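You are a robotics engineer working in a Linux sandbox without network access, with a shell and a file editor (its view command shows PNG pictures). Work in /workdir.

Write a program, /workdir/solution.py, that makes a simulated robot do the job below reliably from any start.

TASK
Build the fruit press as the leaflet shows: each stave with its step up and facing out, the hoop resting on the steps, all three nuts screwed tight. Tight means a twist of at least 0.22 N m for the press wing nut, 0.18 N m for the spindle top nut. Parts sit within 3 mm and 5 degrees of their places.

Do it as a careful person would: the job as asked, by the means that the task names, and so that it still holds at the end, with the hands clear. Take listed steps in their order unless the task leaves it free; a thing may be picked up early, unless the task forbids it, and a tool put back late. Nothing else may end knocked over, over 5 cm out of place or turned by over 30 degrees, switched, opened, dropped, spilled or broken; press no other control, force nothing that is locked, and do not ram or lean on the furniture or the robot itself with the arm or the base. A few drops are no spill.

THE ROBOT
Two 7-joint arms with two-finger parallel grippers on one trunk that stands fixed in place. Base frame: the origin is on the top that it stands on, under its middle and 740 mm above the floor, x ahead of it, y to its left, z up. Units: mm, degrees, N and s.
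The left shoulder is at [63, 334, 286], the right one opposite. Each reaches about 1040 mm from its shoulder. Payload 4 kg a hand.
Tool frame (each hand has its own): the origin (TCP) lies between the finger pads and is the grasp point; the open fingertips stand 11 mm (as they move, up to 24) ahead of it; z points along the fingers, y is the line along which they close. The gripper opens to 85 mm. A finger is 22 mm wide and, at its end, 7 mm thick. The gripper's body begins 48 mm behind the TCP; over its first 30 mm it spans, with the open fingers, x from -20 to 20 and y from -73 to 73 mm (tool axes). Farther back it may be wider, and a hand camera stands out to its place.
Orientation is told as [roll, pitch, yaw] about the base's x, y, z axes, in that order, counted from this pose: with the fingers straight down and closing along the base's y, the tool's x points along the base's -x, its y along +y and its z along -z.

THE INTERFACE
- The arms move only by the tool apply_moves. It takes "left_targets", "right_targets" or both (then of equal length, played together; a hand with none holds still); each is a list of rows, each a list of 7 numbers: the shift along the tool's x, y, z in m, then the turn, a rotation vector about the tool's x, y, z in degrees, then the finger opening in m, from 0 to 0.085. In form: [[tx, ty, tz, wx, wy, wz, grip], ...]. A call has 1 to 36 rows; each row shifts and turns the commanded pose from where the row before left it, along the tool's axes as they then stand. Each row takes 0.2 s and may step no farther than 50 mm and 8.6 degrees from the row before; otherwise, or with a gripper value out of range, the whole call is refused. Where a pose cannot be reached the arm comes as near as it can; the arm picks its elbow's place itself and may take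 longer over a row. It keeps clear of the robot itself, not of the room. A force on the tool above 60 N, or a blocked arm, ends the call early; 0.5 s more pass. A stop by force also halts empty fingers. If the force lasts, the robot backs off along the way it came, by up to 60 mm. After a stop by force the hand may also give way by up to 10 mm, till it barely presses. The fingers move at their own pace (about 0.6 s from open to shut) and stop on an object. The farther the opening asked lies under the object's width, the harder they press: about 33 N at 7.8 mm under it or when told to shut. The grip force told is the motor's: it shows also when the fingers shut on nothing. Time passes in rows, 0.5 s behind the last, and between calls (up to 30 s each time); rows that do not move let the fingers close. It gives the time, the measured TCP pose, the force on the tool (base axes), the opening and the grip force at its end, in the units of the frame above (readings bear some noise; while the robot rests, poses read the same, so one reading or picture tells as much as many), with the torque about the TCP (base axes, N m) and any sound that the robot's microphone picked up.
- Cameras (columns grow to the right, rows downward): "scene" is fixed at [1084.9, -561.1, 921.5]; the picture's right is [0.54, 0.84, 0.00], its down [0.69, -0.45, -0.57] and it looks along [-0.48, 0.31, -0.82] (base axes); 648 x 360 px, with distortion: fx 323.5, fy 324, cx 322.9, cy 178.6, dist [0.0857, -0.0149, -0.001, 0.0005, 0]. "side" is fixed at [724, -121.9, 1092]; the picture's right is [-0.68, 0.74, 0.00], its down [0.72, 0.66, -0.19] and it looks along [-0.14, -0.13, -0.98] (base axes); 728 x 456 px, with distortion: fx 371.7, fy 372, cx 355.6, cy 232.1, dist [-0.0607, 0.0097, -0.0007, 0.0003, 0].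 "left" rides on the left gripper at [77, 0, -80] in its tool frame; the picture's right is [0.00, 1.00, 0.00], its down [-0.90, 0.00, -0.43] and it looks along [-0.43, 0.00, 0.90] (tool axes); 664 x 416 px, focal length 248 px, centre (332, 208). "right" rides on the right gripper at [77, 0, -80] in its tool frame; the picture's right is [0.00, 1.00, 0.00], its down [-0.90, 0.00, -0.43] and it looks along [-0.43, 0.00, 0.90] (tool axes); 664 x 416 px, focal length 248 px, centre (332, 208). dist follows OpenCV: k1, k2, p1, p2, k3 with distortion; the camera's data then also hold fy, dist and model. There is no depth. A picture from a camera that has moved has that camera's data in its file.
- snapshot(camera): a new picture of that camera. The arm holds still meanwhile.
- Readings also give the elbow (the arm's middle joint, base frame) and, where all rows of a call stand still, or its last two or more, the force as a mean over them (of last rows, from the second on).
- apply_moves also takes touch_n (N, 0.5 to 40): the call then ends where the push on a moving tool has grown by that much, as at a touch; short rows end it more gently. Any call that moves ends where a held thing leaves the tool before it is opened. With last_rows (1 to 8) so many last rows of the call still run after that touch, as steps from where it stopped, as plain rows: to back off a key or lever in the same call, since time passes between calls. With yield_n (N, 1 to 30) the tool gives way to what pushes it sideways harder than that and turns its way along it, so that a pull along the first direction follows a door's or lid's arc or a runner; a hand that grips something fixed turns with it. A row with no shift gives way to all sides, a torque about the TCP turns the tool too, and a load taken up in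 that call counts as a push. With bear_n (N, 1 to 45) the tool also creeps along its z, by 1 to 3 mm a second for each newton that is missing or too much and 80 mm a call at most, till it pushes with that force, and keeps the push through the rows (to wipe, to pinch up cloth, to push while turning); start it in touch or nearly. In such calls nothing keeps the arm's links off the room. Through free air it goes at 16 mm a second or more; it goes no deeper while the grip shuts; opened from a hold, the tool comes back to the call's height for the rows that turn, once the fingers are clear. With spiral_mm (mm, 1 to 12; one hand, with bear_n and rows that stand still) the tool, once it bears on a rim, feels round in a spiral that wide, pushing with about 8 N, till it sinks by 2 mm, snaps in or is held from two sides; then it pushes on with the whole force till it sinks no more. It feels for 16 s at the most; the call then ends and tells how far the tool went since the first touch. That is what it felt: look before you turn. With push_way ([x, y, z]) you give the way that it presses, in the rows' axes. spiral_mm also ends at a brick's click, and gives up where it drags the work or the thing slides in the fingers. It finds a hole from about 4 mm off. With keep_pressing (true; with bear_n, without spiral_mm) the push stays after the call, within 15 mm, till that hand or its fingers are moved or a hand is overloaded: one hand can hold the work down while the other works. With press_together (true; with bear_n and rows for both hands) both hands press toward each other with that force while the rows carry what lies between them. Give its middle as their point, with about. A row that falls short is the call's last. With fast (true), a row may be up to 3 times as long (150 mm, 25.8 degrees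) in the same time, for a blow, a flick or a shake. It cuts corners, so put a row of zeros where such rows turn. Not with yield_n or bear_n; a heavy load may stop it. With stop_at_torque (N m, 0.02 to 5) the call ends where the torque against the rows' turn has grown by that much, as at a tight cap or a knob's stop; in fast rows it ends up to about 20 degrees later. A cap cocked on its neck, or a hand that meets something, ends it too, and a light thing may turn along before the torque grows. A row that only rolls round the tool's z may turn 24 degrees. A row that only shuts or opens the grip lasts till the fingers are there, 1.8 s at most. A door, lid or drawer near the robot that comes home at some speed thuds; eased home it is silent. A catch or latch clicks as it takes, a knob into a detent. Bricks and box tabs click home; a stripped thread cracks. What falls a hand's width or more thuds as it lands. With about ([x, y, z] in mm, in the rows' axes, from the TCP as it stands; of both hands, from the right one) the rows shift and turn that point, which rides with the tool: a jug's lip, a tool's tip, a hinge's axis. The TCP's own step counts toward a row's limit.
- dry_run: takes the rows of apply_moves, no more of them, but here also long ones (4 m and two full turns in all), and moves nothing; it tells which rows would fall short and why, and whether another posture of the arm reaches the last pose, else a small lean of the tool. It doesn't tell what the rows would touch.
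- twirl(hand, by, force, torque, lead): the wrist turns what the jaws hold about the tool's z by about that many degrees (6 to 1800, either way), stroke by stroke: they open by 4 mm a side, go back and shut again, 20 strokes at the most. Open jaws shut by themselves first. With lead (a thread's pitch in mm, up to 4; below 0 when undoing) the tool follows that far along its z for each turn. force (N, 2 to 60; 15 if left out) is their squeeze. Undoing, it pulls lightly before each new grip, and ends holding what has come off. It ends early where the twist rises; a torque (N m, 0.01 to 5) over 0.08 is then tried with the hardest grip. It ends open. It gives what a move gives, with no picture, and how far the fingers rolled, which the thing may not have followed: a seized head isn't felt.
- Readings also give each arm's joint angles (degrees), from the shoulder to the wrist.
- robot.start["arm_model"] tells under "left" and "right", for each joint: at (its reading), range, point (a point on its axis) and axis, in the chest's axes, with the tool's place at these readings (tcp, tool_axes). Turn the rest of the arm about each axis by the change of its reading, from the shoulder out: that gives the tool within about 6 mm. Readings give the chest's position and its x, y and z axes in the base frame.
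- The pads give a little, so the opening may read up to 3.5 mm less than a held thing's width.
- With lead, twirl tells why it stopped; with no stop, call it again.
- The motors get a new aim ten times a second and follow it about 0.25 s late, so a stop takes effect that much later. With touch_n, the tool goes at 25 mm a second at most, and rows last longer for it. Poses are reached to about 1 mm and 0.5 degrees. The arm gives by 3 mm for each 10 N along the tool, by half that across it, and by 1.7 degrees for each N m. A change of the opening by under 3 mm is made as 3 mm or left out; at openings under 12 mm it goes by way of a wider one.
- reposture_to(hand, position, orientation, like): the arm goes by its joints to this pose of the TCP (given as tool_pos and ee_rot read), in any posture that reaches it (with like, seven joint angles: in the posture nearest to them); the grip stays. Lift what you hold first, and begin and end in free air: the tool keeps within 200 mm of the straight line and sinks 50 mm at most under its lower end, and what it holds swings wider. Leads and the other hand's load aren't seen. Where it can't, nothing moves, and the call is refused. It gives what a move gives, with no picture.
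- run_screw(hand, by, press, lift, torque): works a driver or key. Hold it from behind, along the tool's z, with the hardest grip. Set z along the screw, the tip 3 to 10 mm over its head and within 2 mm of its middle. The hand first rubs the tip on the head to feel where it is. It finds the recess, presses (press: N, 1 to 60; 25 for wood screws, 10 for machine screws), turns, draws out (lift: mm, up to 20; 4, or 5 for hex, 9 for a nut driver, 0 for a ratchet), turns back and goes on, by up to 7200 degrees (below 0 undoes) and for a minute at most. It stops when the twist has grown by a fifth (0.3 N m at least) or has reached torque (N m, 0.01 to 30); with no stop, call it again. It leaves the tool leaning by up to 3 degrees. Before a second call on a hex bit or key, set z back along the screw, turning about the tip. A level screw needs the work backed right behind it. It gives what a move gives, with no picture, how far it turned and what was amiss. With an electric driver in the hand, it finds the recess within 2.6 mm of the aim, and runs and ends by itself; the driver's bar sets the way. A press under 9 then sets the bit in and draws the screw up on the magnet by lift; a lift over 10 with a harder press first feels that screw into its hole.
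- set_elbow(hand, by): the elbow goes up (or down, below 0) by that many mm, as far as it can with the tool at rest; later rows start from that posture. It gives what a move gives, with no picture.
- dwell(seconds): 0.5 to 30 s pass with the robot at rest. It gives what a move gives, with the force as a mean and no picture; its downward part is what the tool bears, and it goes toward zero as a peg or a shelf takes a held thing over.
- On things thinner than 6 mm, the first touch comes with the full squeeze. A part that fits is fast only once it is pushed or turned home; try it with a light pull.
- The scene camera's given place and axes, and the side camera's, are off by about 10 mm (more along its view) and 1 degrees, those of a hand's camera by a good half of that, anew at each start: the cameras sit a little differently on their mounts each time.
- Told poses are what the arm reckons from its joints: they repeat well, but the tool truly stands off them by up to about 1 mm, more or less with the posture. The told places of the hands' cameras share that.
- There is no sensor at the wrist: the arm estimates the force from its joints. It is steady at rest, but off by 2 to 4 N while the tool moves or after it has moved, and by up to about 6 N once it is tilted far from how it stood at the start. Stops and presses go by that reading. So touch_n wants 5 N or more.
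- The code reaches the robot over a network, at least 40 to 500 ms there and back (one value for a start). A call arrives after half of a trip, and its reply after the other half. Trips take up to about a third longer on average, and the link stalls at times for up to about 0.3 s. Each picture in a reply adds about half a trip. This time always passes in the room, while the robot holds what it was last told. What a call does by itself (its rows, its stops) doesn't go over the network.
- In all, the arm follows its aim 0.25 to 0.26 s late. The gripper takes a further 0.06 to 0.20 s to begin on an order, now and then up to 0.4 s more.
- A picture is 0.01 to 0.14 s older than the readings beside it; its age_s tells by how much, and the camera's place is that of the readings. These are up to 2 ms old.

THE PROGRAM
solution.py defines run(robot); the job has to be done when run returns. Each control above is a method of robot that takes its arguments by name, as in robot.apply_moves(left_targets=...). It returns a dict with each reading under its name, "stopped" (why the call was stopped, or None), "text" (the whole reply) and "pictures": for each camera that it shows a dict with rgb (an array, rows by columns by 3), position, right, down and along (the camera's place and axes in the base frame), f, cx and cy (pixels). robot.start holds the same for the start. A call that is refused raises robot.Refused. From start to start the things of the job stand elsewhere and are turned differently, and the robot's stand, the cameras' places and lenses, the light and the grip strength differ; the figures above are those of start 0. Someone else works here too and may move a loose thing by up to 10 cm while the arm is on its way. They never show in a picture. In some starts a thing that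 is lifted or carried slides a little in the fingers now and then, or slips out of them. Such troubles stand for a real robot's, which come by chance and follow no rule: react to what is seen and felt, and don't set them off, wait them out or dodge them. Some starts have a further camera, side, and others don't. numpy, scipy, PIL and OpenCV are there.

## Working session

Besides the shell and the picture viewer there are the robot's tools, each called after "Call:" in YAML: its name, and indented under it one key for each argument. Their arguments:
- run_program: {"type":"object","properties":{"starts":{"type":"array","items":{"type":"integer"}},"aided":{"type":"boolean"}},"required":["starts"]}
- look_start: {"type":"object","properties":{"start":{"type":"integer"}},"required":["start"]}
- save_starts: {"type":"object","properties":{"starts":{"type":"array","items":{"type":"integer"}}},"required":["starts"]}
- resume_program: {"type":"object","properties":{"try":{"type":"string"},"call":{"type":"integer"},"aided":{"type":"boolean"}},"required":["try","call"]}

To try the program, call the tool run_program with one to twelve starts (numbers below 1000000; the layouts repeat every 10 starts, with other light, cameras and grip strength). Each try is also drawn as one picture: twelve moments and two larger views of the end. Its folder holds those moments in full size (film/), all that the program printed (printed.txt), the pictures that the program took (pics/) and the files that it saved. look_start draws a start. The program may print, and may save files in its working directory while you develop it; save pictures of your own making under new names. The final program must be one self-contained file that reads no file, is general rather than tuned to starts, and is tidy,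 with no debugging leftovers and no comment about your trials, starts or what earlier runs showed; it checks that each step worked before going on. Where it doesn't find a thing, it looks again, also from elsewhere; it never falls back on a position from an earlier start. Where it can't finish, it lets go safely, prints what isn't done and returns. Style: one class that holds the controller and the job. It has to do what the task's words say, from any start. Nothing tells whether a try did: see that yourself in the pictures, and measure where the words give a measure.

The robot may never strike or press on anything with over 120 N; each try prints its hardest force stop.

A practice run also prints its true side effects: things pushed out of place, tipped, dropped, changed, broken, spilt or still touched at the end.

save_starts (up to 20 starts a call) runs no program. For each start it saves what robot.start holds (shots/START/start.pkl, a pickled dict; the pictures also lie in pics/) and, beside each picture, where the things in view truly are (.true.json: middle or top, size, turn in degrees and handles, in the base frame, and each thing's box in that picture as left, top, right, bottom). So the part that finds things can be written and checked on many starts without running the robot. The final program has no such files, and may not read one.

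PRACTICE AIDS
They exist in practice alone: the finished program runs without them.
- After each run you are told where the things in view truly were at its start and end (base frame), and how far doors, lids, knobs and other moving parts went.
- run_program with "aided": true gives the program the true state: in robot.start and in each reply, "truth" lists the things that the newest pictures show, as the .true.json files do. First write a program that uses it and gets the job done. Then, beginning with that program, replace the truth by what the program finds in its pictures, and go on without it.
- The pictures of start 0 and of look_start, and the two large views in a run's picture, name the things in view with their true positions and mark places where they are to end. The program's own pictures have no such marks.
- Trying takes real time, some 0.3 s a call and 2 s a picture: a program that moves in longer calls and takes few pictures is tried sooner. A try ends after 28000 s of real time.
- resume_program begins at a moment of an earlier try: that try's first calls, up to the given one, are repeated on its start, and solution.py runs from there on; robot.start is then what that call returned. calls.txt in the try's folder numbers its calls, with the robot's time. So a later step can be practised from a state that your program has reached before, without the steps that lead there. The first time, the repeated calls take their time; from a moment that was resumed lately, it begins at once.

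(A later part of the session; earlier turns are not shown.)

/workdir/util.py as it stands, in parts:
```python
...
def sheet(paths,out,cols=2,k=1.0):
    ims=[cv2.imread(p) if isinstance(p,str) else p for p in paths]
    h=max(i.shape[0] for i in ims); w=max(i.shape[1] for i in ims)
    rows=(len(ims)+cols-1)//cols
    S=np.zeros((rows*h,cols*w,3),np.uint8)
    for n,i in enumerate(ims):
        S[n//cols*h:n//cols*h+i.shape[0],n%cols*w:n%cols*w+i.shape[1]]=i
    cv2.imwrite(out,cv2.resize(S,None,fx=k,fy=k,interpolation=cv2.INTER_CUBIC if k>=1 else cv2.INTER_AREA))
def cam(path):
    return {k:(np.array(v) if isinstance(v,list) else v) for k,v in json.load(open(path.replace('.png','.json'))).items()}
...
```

```bash
cd /workdir; d=runs/003_start0; head -c 4500 $d/printed.txt; python3 -c "
from util import *
d='runs/003_start0/'
sheet([d+f'r{i}.png' for i in range(0,6)],'v/a.png',2,1.5)
sheet([d+f'r{i}.png' for i in range(6,13)],'v/b.png',2,1.4)
sheet([d+f'r{i}.png' for i in [15,17,19,20,21,22,23,24]],'v/c.png',2,1.4)
"
```

```text
{'stopped': None, 'text': 'every row is in reach', 'every row is in reach': '', 'pictures': {}}
{'stopped': None, 'text': 'right hand would fall short: row 2 (row 2: joint 4 at its end (1 is at the shoulder); short by 208.0 mm and 35.0 degrees; no clear posture reaches the last pose from here)', 'right hand would fall short': 'row 2 (row 2: joint 4 at its end (1 is at the shoulder); short by 208.0 mm and 35.0 degrees; no clear posture reaches the last pose from here)', 'pictures': {}}
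t 3.7 left want [400. 250. 350.] at [399.7, 249.1, 349.5] [0.0, 0.0, 0.0] F [-0.6, -0.9, -0.5] T [-0.1, 0.07, -0.18] gap 85.3 0.1 J [14.9, 5.2, 1.9, 93.2, -0.2, 81.6, 167.0] []
t 7.1 right want [ 450. -450.  300.] at [449.5, -449.6, 299.7] [0.0, 0.2, 89.9] F [-1.1, -0.6, -0.3] T [0.17, -0.28, -0.01] gap 85.3 0.1 J [-10.3, 14.2, 8.8, 91.5, -2.1, 74.4, -70.6] []
t 9.0 right want [ 370. -323.  220.] at [369.9, -323.1, 220.2] [-0.3, -0.1, 90.1] F [0.5, -1.3, 0.3] T [0.35, -0.09, 0.07] gap 85.3 0.0 J [2.7, 6.4, 2.0, 117.3, -0.4, 56.0, -90.4] []
t 11.3 right want [ 370. -303.  110.] at [369.6, -303.0, 109.1] [0.1, -0.2, 90.1] F [-1.8, -0.6, -0.2] T [0.13, -0.33, 0.11] gap 85.3 0.0 J [5.5, 19.4, 1.3, 127.6, -1.2, 33.1, -93.2] []
t 13.7 right want [ 369.  -238.3  109.2] at [369.6, -238.9, 109.6] [0.0, -29.7, 89.8] F [-0.9, -2.4, 0.6] T [0.05, -0.26, -0.11] gap 85.3 0.1 J [-32.4, 29.2, -27.4, 128.7, -31.5, 33.0, -54.9] []
t 16.6 right want [ 365.6 -345.6  170. ] at [366.2, -345.6, 170.3] [-0.1, -0.4, 135.0] F [0.1, 1.0, -0.2] T [-0.02, 0.1, -0.01] gap 85.3 0.1 J [-20.9, 12.5, -20.5, 122.3, 5.5, 46.3, -48.0] []
t 19.4 right want [ 383. -300.  220.] at [383.1, -299.2, 219.2] [0.3, 0.3, -179.7] F [-0.9, 0.0, -0.8] T [0.05, -0.23, 0.09] gap 85.3 0.1 J [-23.2, 10.7, -33.2, 114.3, 7.4, 56.7, -13.3] []
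t 21.9 right want [ 378. -345.   35.] at [377.2, -345.1, 35.1] [-0.3, -0.4, 179.6] F [-1.3, 0.2, 0.9] T [0.03, -0.28, 0.07] gap 85.3 0.1 J [-15.8, 33.3, -16.7, 129.5, 25.7, 20.6, -23.1] []
t 25.5 right want [ 243. -350.   55.] at [286.5, -348.4, 48.2] [0.1, 0.1, -179.9] F [-1.6, 0.1, 0.0] T [0.01, -0.31, 0.04] gap 85.3 0.2 J [-32.6, 30.4, -37.0, 144.9, 61.9, 20.3, -60.7] []
t 28.2 right want [ 323. -330.  220.] at [322.8, -330.6, 220.7] [0.0, 0.1, -180.0] F [-0.8, 0.0, -1.1] T [0.04, -0.22, 0.09] gap 85.3 0.0 J [-76.0, 16.0, -88.5, 122.3, 19.0, 58.5, -22.6] []
t 30.6 right want [ 323. -225.  130.] at [322.2, -224.4, 129.6] [0.2, -0.1, 180.0] F [-0.6, -0.6, 2.1] T [0.16, -0.2, 0.11] gap 85.3 0.1 J [-23.9, 25.1, -59.3, 129.1, 32.8, 42.6, -58.2] []
t 32.8 right want [ 323. -118.  170.] at [323.9, -117.6, 170.9] [0.1, 0.0, 180.0] F [-0.7, -1.1, 0.0] T [0.16, -0.17, -0.03] gap 85.3 0.1 J [-5.6, 26.2, -59.6, 116.3, 28.3, 53.4, -69.0] []
t 34.8 right want [ 323. -118.  250.] at [322.6, -119.0, 249.5] [-0.2, 0.1, -180.0] F [-0.1, 0.4, -1.0] T [-0.01, -0.07, 0.03] gap 85.3 0.2 J [-14.8, 18.8, -67.8, 108.1, 19.1, 65.5, -60.0] []
t 38.8 right want [330. -97. 220.] at [330.3, -97.2, 219.2] [-0.1, 0.1, -90.0] F [-1.4, -1.6, 0.6] T [0.36, -0.32, 0.07] gap 85.3 0.1 J [-12.9, 40.1, -86.4, 108.2, 41.9, 73.8, 3.7] []
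t 41.2 right want [330.  -73.6 130. ] at [330.1, -73.4, 130.4] [0.1, -25.0, -90.2] F [0.4, -1.5, -0.2] T [0.21, 0.03, 0.12] gap 85.3 0.1 J [20.4, 52.5, -61.6, 96.7, 47.9, 88.4, -7.2] []
t 44.0 right want [ 400. -127.  280.] at [400.3, -126.9, 280.3] [-0.2, 0.1, -89.9] F [-0.3, -0.5, -0.5] T [0.25, -0.07, -0.16] gap 85.3 0.0 J [-18.9, 39.3, -86.4, 94.1, 39.2, 84.5, 19.2] []
t 46.7 right want [ 560. -177.  280.] at [560.3, -177.3, 279.0] [-0.3, 0.0, -89.9] F [-2.0, -1.0, 0.7] T [0.23, -0.25, 0.01] gap 85.3 0.0 J [-14.9, 50.8, -78.2, 68.3, 49.3, 95.1, 39.2] []
t 50.6 right want [ 603. -186.  280.] at [602.4, -185.9, 281.7] [0.0, 0.3, 179.8] F [-0.8, 0.1, 0.1] T [-0.12, -0.19, 0.04] gap 85.3 0.1 J [-8.4, 46.1, -57.0, 59.1, 37.4, 90.8, -37.9] []
t 54.5 right want [ 560. -253.  280.] at [560.2, -253.2, 280.5] [-0.3, 0.0, 89.9] F [0.2, 1.5, 0.4] T [-0.14, 0.05, 0.08] gap 85.3 0.0 J [-13.9, 33.6, -40.7, 73.3, 21.5, 80.4, -115.4] []
t 56.9 right want [ 560.  -296.4  190. ] at [559.8, -295.7, 190.8] [0.1, -24.9, 90.3] F [-1.3, 1.1, 1.6] T [-0.07, -0.28, -0.05] gap 85.3 0.0 J [-38.2, 44.4, -49.3, 84.7, 8.1, 62.6, -94.8] []
t 59.3 right want [ 560. -323.  280.] at [559.8, -324.0, 279.3] [0.1, -0.2, 89.9] F [-0.6, 0.4, -1.1] T [-0.03, -0.13, -0.07] gap 85.3 0.0 J [-22.6, 33.1, -41.0, 74.4, 21.1, 80.2, -107.3] []
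t 63.2 right want [ 794. -330.  225.] at [794.9, -330.4, 223
```

View /workdir/v/a.png

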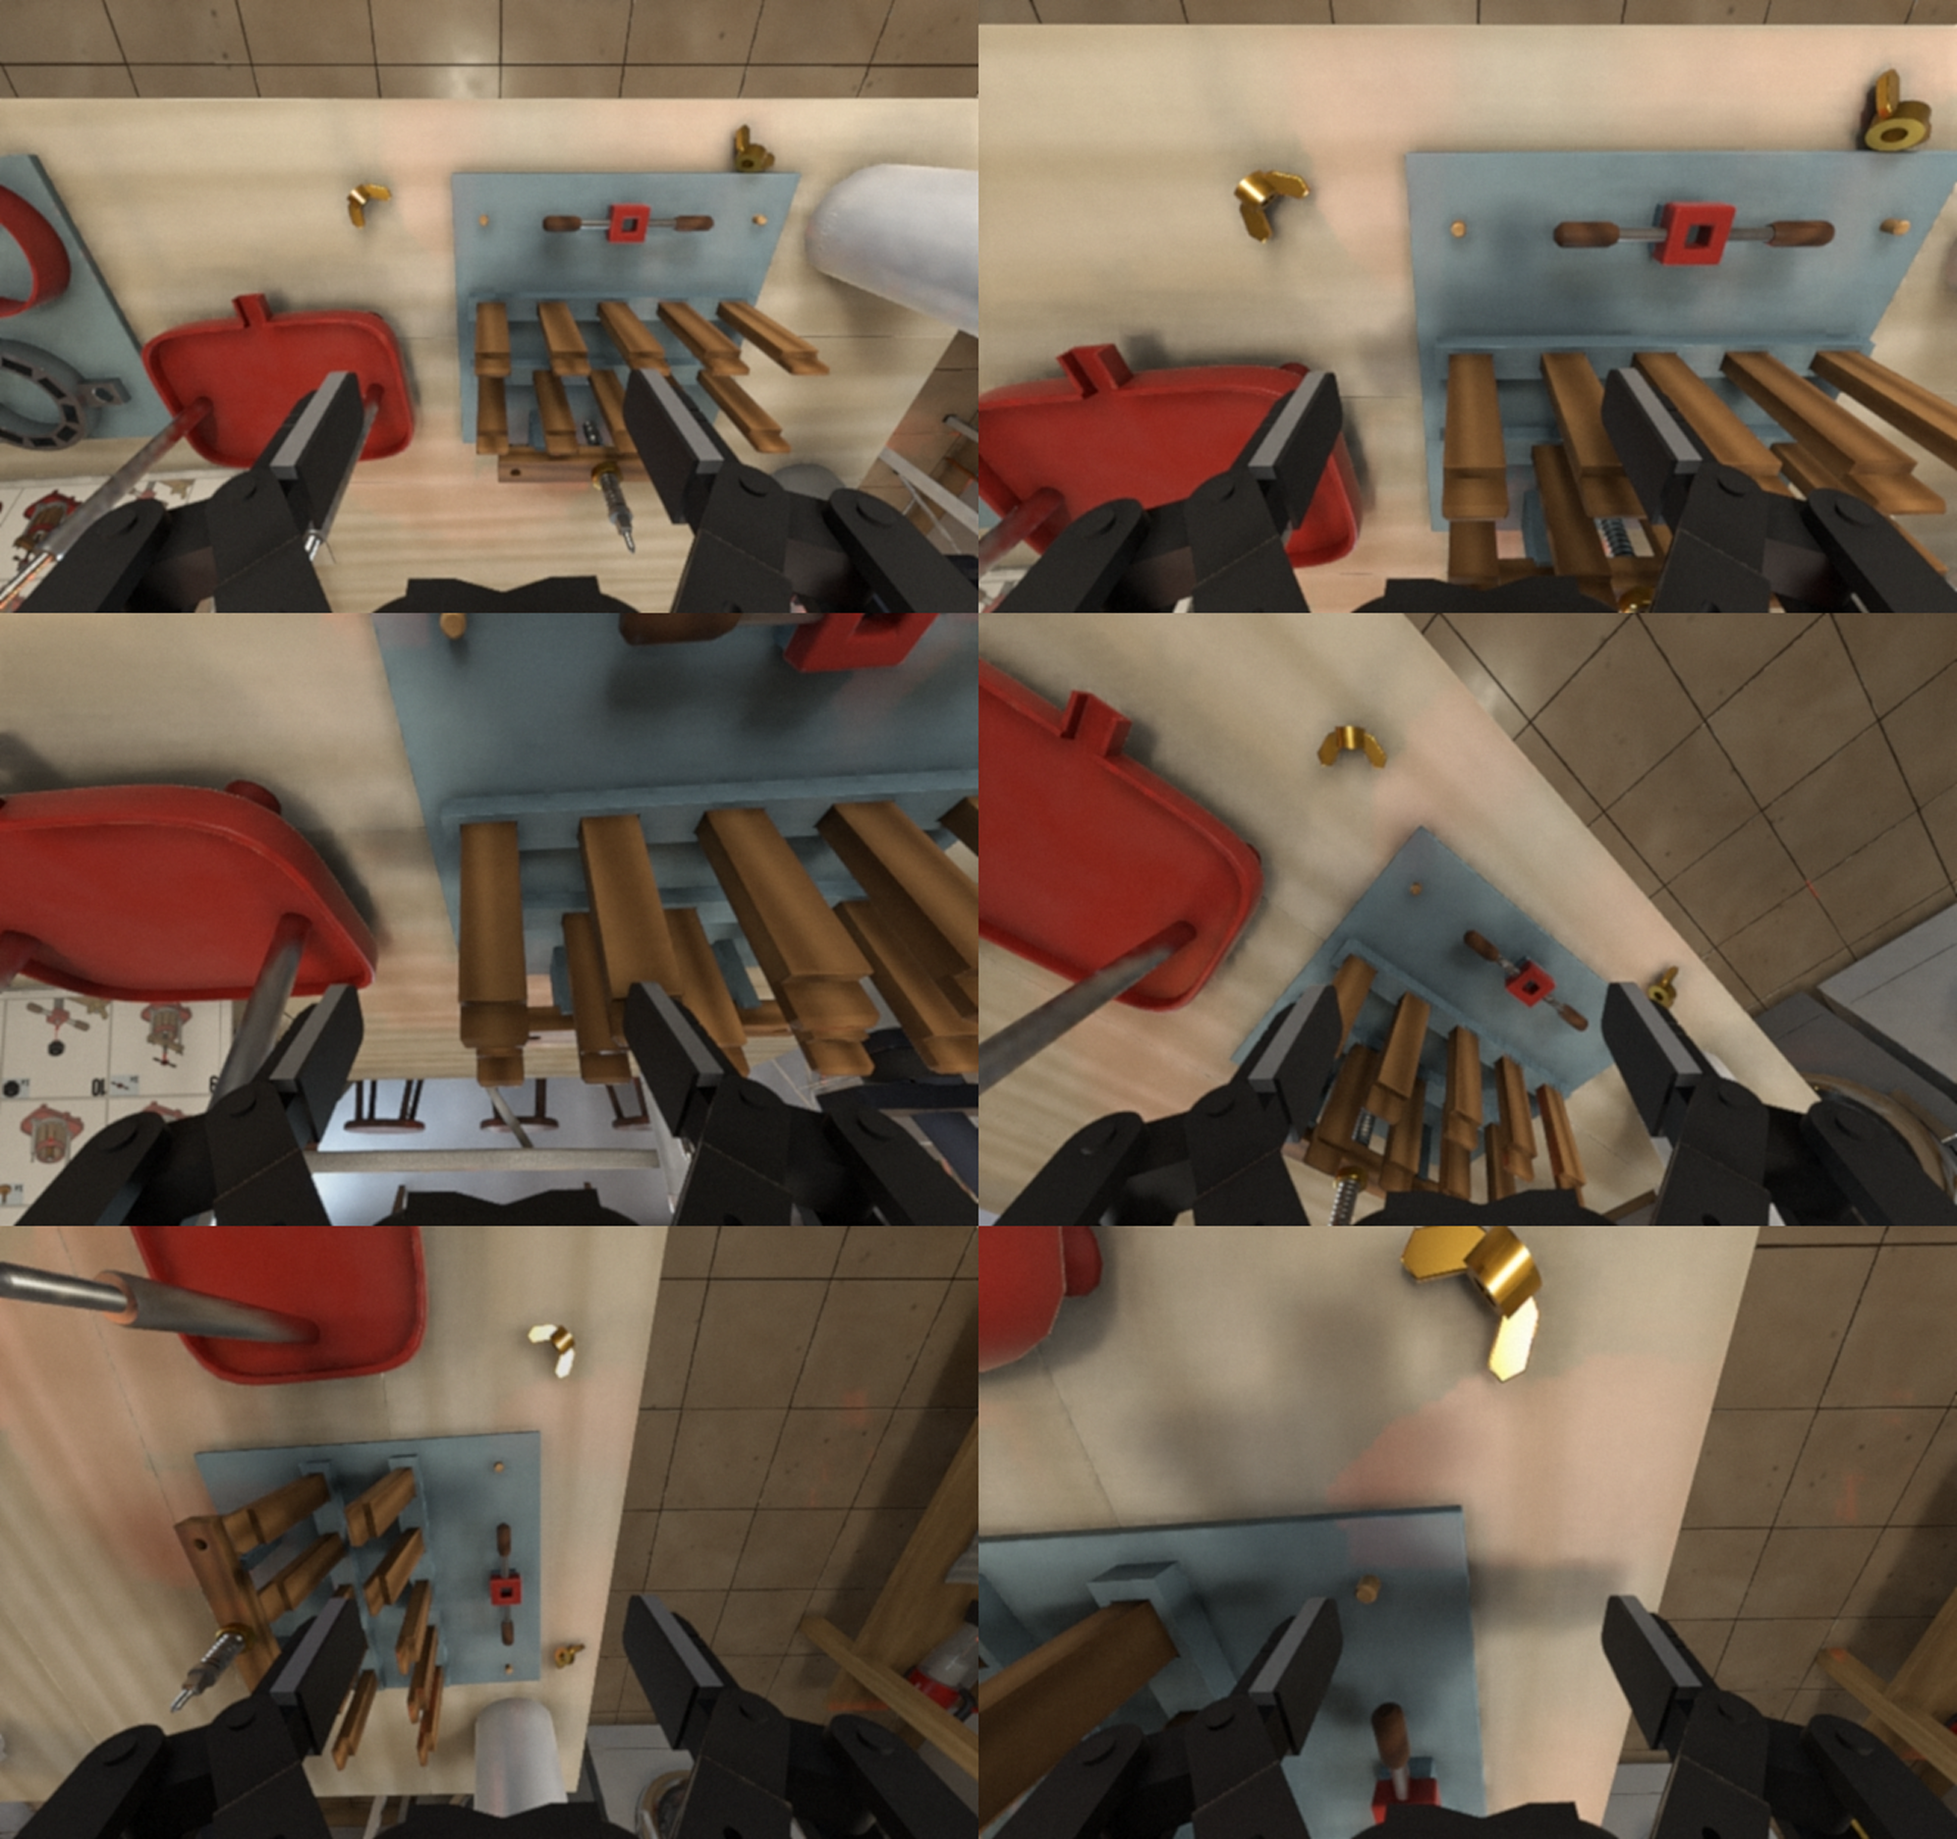

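View /workdir/v/b.png

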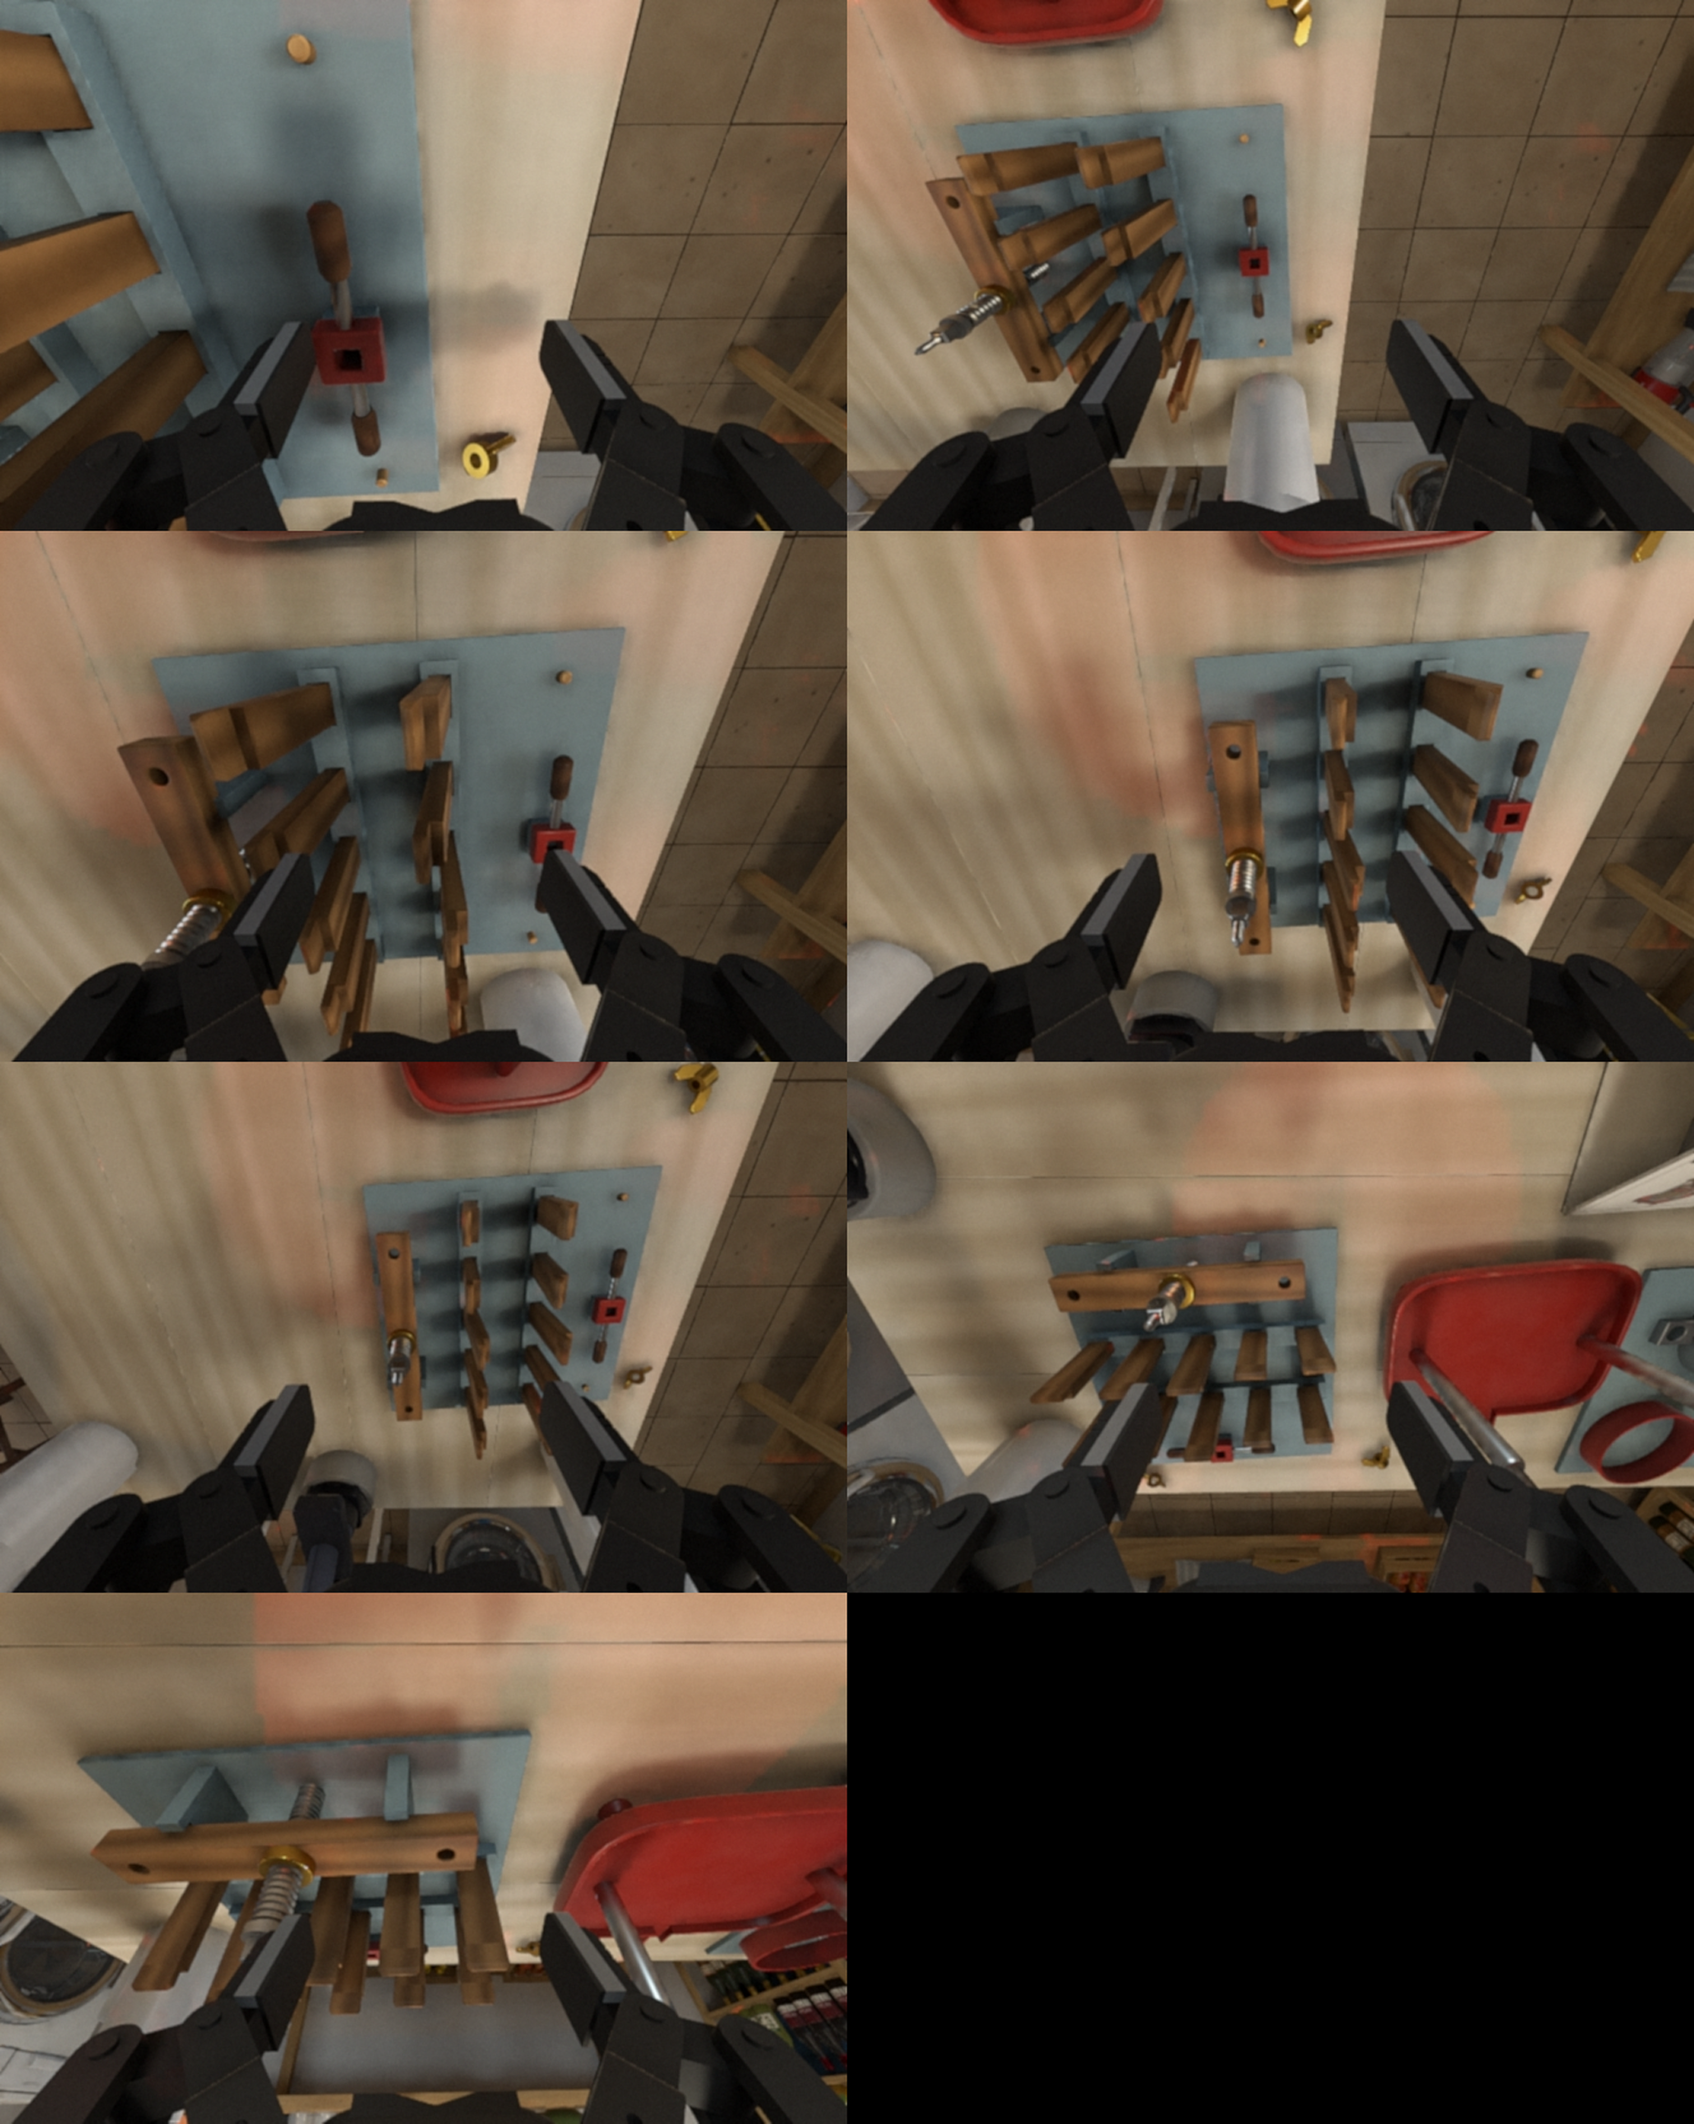

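View /workdir/v/c.png

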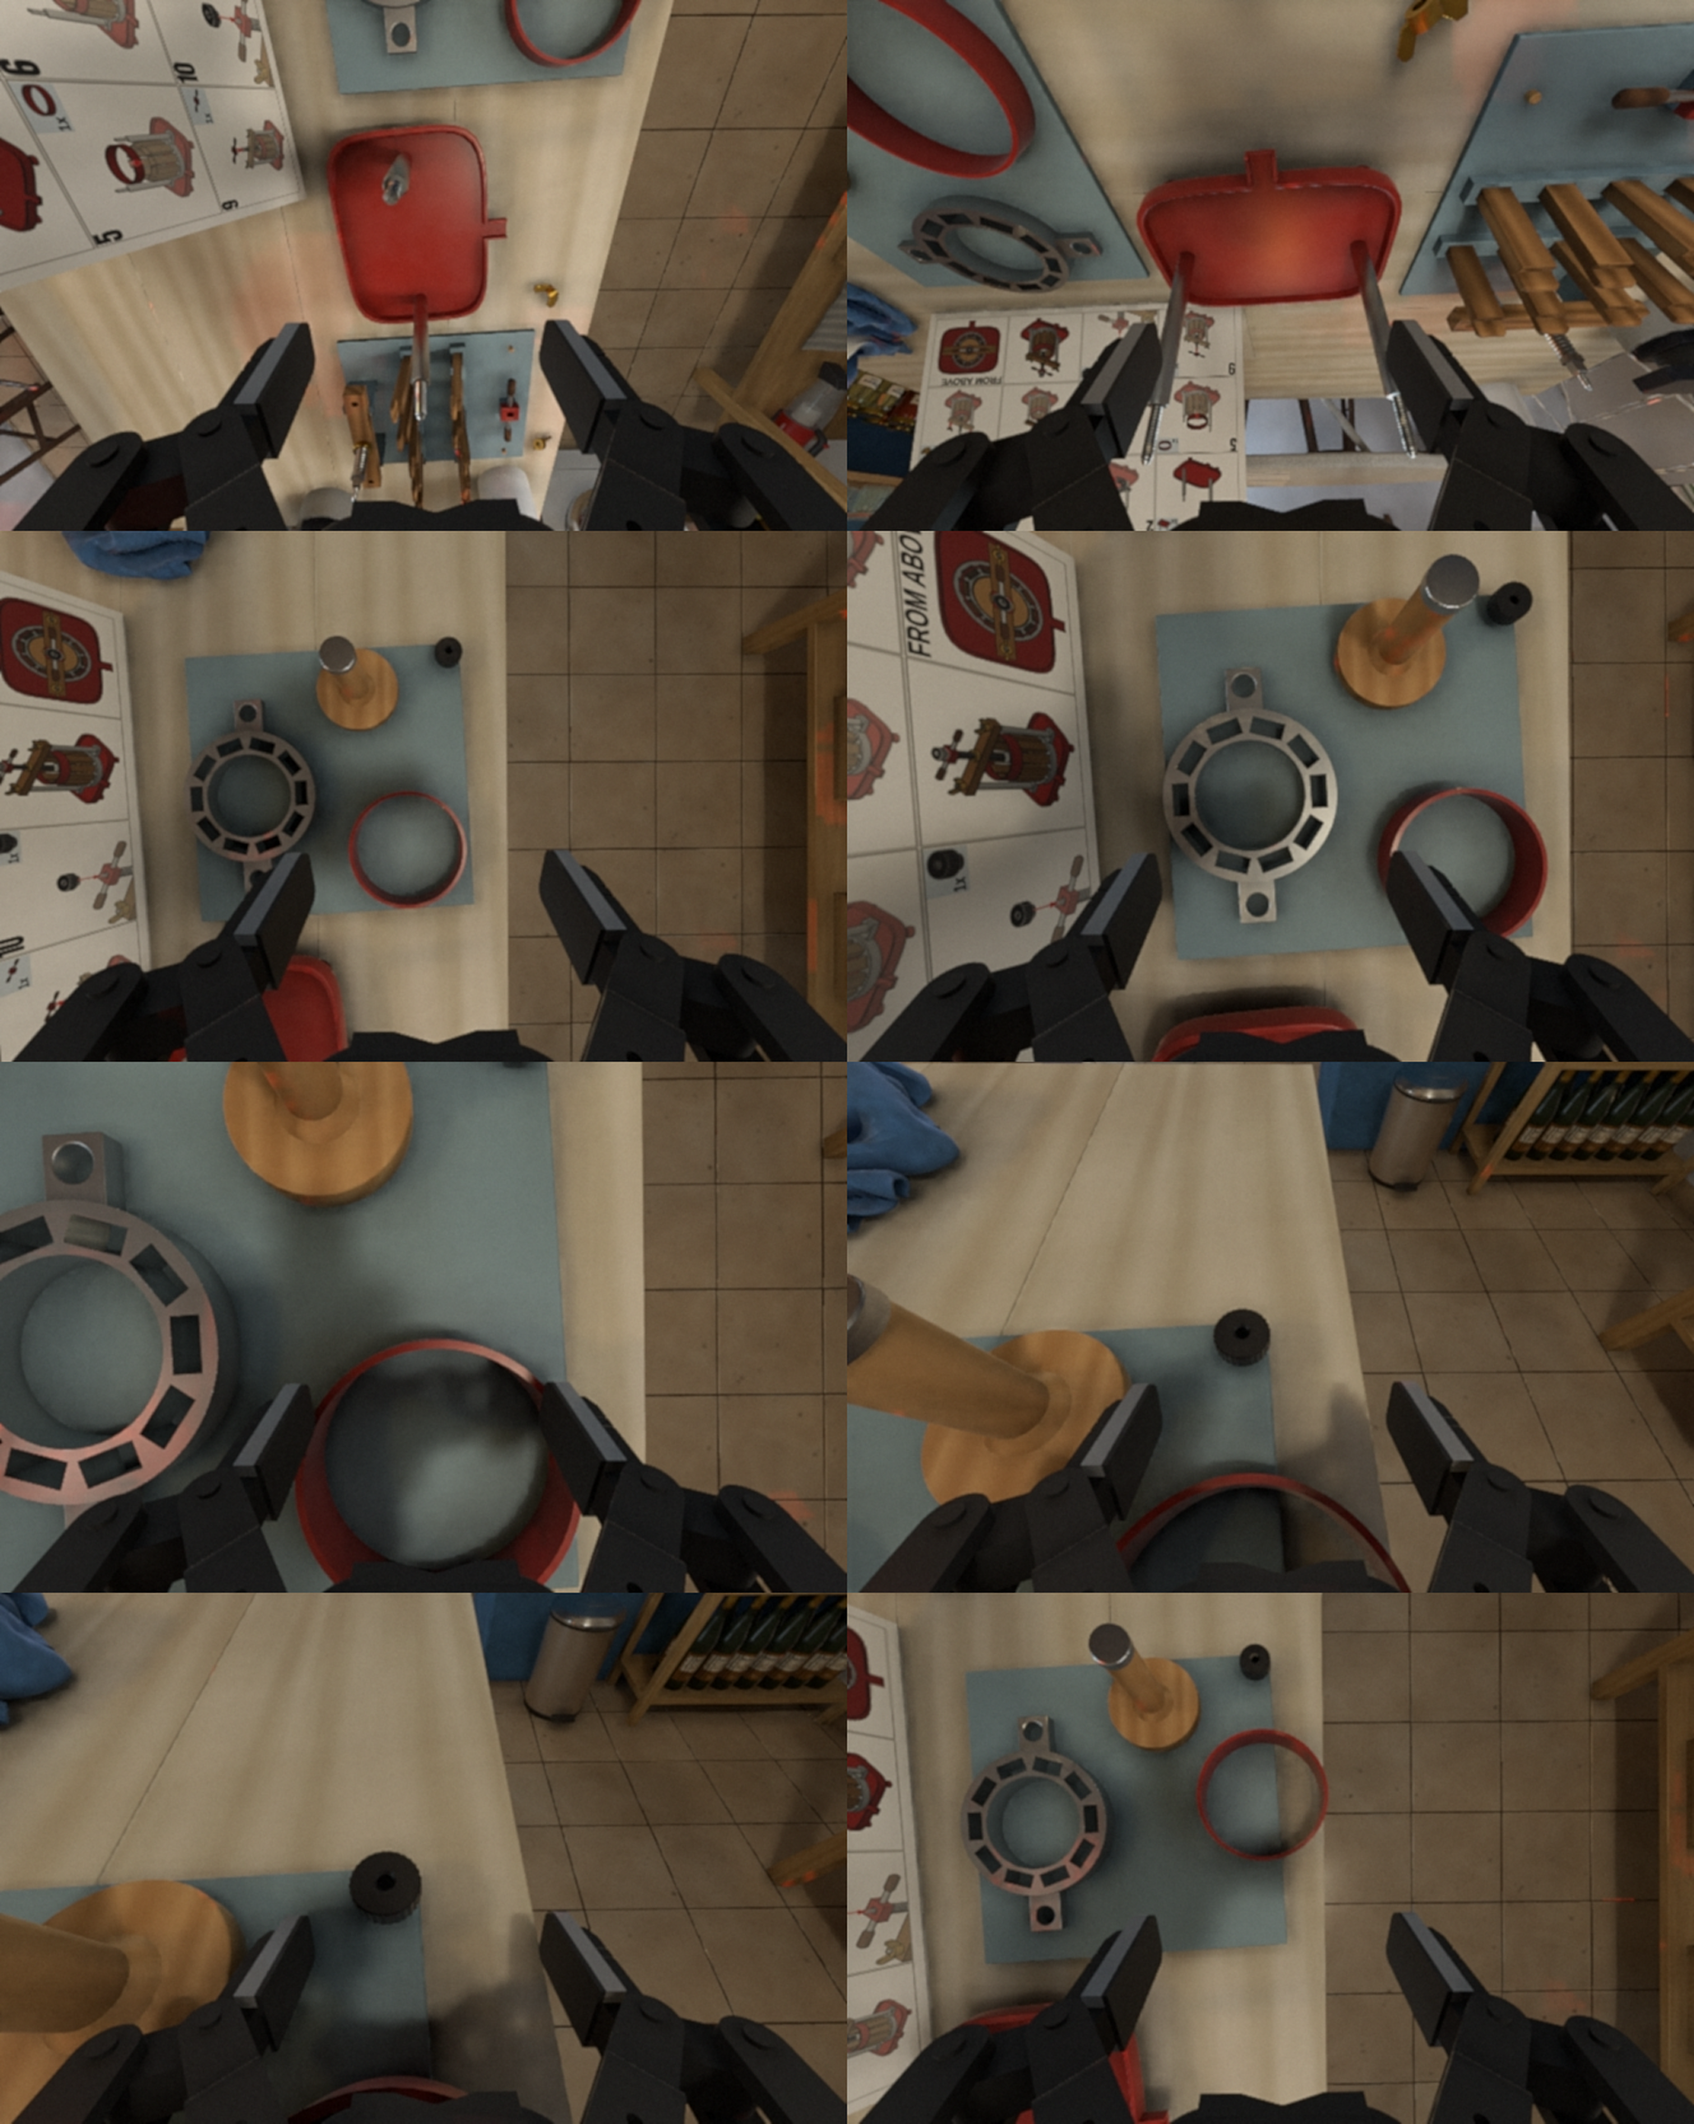

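```bash
cd /workdir
cat > ba.py <<'E'
from util import *
from scipy.spatial.transform import Rotation as Rot
from scipy.optimize import least_squares
import sys,glob
def load(p):
    c=cam(p); c['img']=cv2.imread(p); c['R']=np.stack([c['right'],c['down'],c['along']],1); 
    u,_,v=np.linalg.svd(c['R']); c['R']=u@v
    return c
def corr(c,x):
    return c['position']+c['R']@x[:3], c['R']@Rot.from_rotvec(x[3:6],degrees=True).as_matrix()
def calib(cs,fitf=False):
    sift=cv2.SIFT_create(3000,contrastThreshold=0.01)
    G=np.stack([cv2.cvtColor(c['img'],cv2.COLOR_BGR2GRAY) for c in cs])
    m=(np.percentile(G,75,axis=0)<60)|(G.std(0)<18)
    m[:240]=False
    mask=(~cv2.dilate(m.astype('u1'),np.ones((13,13))).astype(bool)).astype('u1')*255
    F=[sift.detectAndCompute(cv2.resize(g,None,fx=1,fy=1),mask) for g in G]
    bf=cv2.BFMatcher(); M=[]
    for i in range(len(cs)):
        for j in range(i):
            for a,b in bf.knnMatch(F[i][1],F[j][1],k=2):
                if a.distance<0.7*b.distance: M.append((i,j,*F[i][0][a.queryIdx].pt,*F[j][0][a.trainIdx].pt))
    M=np.array(M); I=M[:,0].astype(int);J=M[:,1].astype(int)
    def res(x,k=slice(None)):
        PR=[corr(c,x) for c in cs]; P=np.array([a for a,b in PR]);R=np.array([b for a,b in PR])
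        f=cs[0]['f']+(x[6] if fitf else 0); o=(0.25-0.5) # sift offset; pixel centres
        def d(ii,uv):
            v=np.c_[(uv[:,0]-o*0-332+0.25)/f,(uv[:,1]-208+0.25)/f,np.ones(len(uv))]; v=np.einsum('nij,nj->ni',R[ii],v); return v/np.linalg.norm(v,axis=1)[:,None]
        a=d(I[k],M[k,2:4]);b=d(J[k],M[k,4:6]);t=P[J[k]]-P[I[k]]; t/=np.linalg.norm(t,axis=1)[:,None]
        na=np.cross(t,a);nb=np.cross(t,b)
        return f*np.sum(na*b,1)/np.sqrt(np.sum(na**2,1)+np.sum(nb**2,1))
    x=np.zeros(7)
    for th,sc in [(15,3),(5,1),(2,.5),(1.5,.4)]:
        k=np.abs(res(x))<th
        r=least_squares(lambda x:np.r_[res(x,k),x*.02],x,loss='cauchy',f_scale=sc); x=r.x
        print(len(M),k.sum(),np.round(x,2).tolist(),np.median(np.abs(res(x,k))))
    return x
if __name__=='__main__':
    cs=[load(f'runs/003_start0/r{i}.png') for i in range(3,25)]+[load(p) for p in sorted(glob.glob('runs/002_start0/leaf*.png'))]
    calib(cs); calib(cs,True); calib(cs[::2]); calib(cs[1::2])
E
time python3 ba.py
```

```text
20690 12524 [-2.31, 3.13, -3.24, 0.04, 0.52, 0.53, 0.0] 0.19352192211491132
20690 11364 [-2.9, 3.21, -3.31, 0.04, 0.61, 0.55, 0.0] 0.16811070292878166
20690 10812 [-2.91, 3.14, -3.25, 0.04, 0.6, 0.55, 0.0] 0.15876686264525897
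20690 10673 [-2.87, 3.15, -3.25, 0.04, 0.6, 0.55, 0.0] 0.1564646172282128
20690 12524 [-2.46, 3.08, -2.35, 0.05, 0.54, 0.53, -0.88] 0.19915321700808852
20690 11367 [-2.8, 3.27, -3.73, 0.04, 0.59, 0.55, 0.4] 0.16717883476924789
20690 10808 [-2.78, 3.15, -4.09, 0.02, 0.59, 0.55, 0.83] 0.1572691009382302
20690 10669 [-2.77, 3.14, -4.15, 0.02, 0.58, 0.55, 0.9] 0.1547302845446211
4767 2702 [-1.79, 3.96, -3.83, 0.1, 0.48, 0.52, 0.0] 0.1915043975687688
4767 2399 [-2.88, 3.19, -3.21, 0.05, 0.6, 0.56, 0.0] 0.14470093177267374
4767 2291 [-2.96, 3.18, -3.19, 0.04, 0.61, 0.56, 0.0] 0.13719535907651048
4767 2256 [-2.95, 3.22, -3.22, 0.04, 0.61, 0.57, 0.0] 0.13505637968480028
4073 2229 [-4.08, 0.16, -0.96, -0.22, 0.69, 0.49, 0.0] 0.20277016164767078
4073 2002 [-3.5, 2.51, -2.83, -0.02, 0.64, 0.51, 0.0] 0.16371840571861113
4073 1889 [-3.22, 2.87, -3.07, 0.01, 0.6, 0.52, 0.0] 0.1535581462587623
4073 1866 [-3.13, 2.94, -3.15, 0.02, 0.59, 0.52, 0.0] 0.15147798206045127
real	0m24.279s
user	0m43.829s
sys	0m0.652s
```

```bash
cd /workdir; cat >> util.py <<'E'
from scipy.spatial.transform import Rotation as Rot
X0=np.array([-2.9,3.15,-3.25,0.04,0.6,0.55])
def load(p,x=X0):
    c=cam(p); c['img']=cv2.imread(p); R=np.stack([c['right'],c['down'],c['along']],1)
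    u,_,v=np.linalg.svd(R); R=u@v
    c['position']=c['position']+R@x[:3]; R=R@Rot.from_rotvec(x[3:6],degrees=True).as_matrix()
    c['R']=R; c['right'],c['down'],c['along']=R.T; c['cx']-=.5;c['cy']-=.5
    return c
def proj(c,X):
    Y=(np.asarray(X,float)-c['position'])@c['R']
    return np.stack([Y[...,0]/Y[...,2]*c['f']+c['cx'],Y[...,1]/Y[...,2]*c['f']+c['cy']],-1)
def ortho(c,o,ex,ey,xr,yr,k=5,grid=10,gain=1.4):
    u,v=np.meshgrid(np.arange(xr[0]*k,xr[1]*k+1)/k,np.arange(yr[1]*k,yr[0]*k-1,-1)/k)
    uv=proj(c,np.array(o,float)+u[...,None]*np.array(ex,float)+v[...,None]*np.array(ey,float)).astype('f4')
    im=cv2.remap(c['img'],uv[...,0],uv[...,1],cv2.INTER_CUBIC); im=np.clip(im*gain,0,255).astype('u1')
    if grid:
        for x in range(-1000,1500,grid):
            for y in range(-1000,1500,grid):
                if xr[0]<=x<=xr[1] and yr[0]<=y<=yr[1]:
                    cv2.circle(im,(int((x-xr[0])*k),int((yr[1]-y)*k)),1,(0,255,0) if x and y else (255,0,255),-1)
        for x in range(-1000,1500,grid*2):
            if xr[0]<=x<=xr[1]: cv2.putText(im,str(x),(int((x-xr[0])*k)-8,10),0,.35,(255,255,0),1)
            if yr[0]<=x<=yr[1]: cv2.putText(im,str(x),(0,int((yr[1]-x)*k)+4),0,.35,(255,255,0),1)
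    return im
def ex(a): return np.array([np.cos(np.radians(a)),np.sin(np.radians(a)),0])
EZ=np.array([0,0,1.])
E
python3 -c "
from util import *
L=lambda i:load(f'runs/003_start0/r{i}.png')
a=ortho(L(20),[828,-163,25],ex(3),ex(93),(-100,100),(-65,65),5)
b=ortho(L(17),[559,-186,0],ex(5),EZ,(-100,100),(0,215),3)
c=ortho(L(1),[265,-335,30],ex(0),ex(90),(-75,75),(-25,25),6)
d=ortho(L(12),[259,-99,0],ex(3),EZ,(-105,105),(0,145),4.5)
sheet([a,b,c,d],'v/a.png',2)
"
```

```text
(no output)
```

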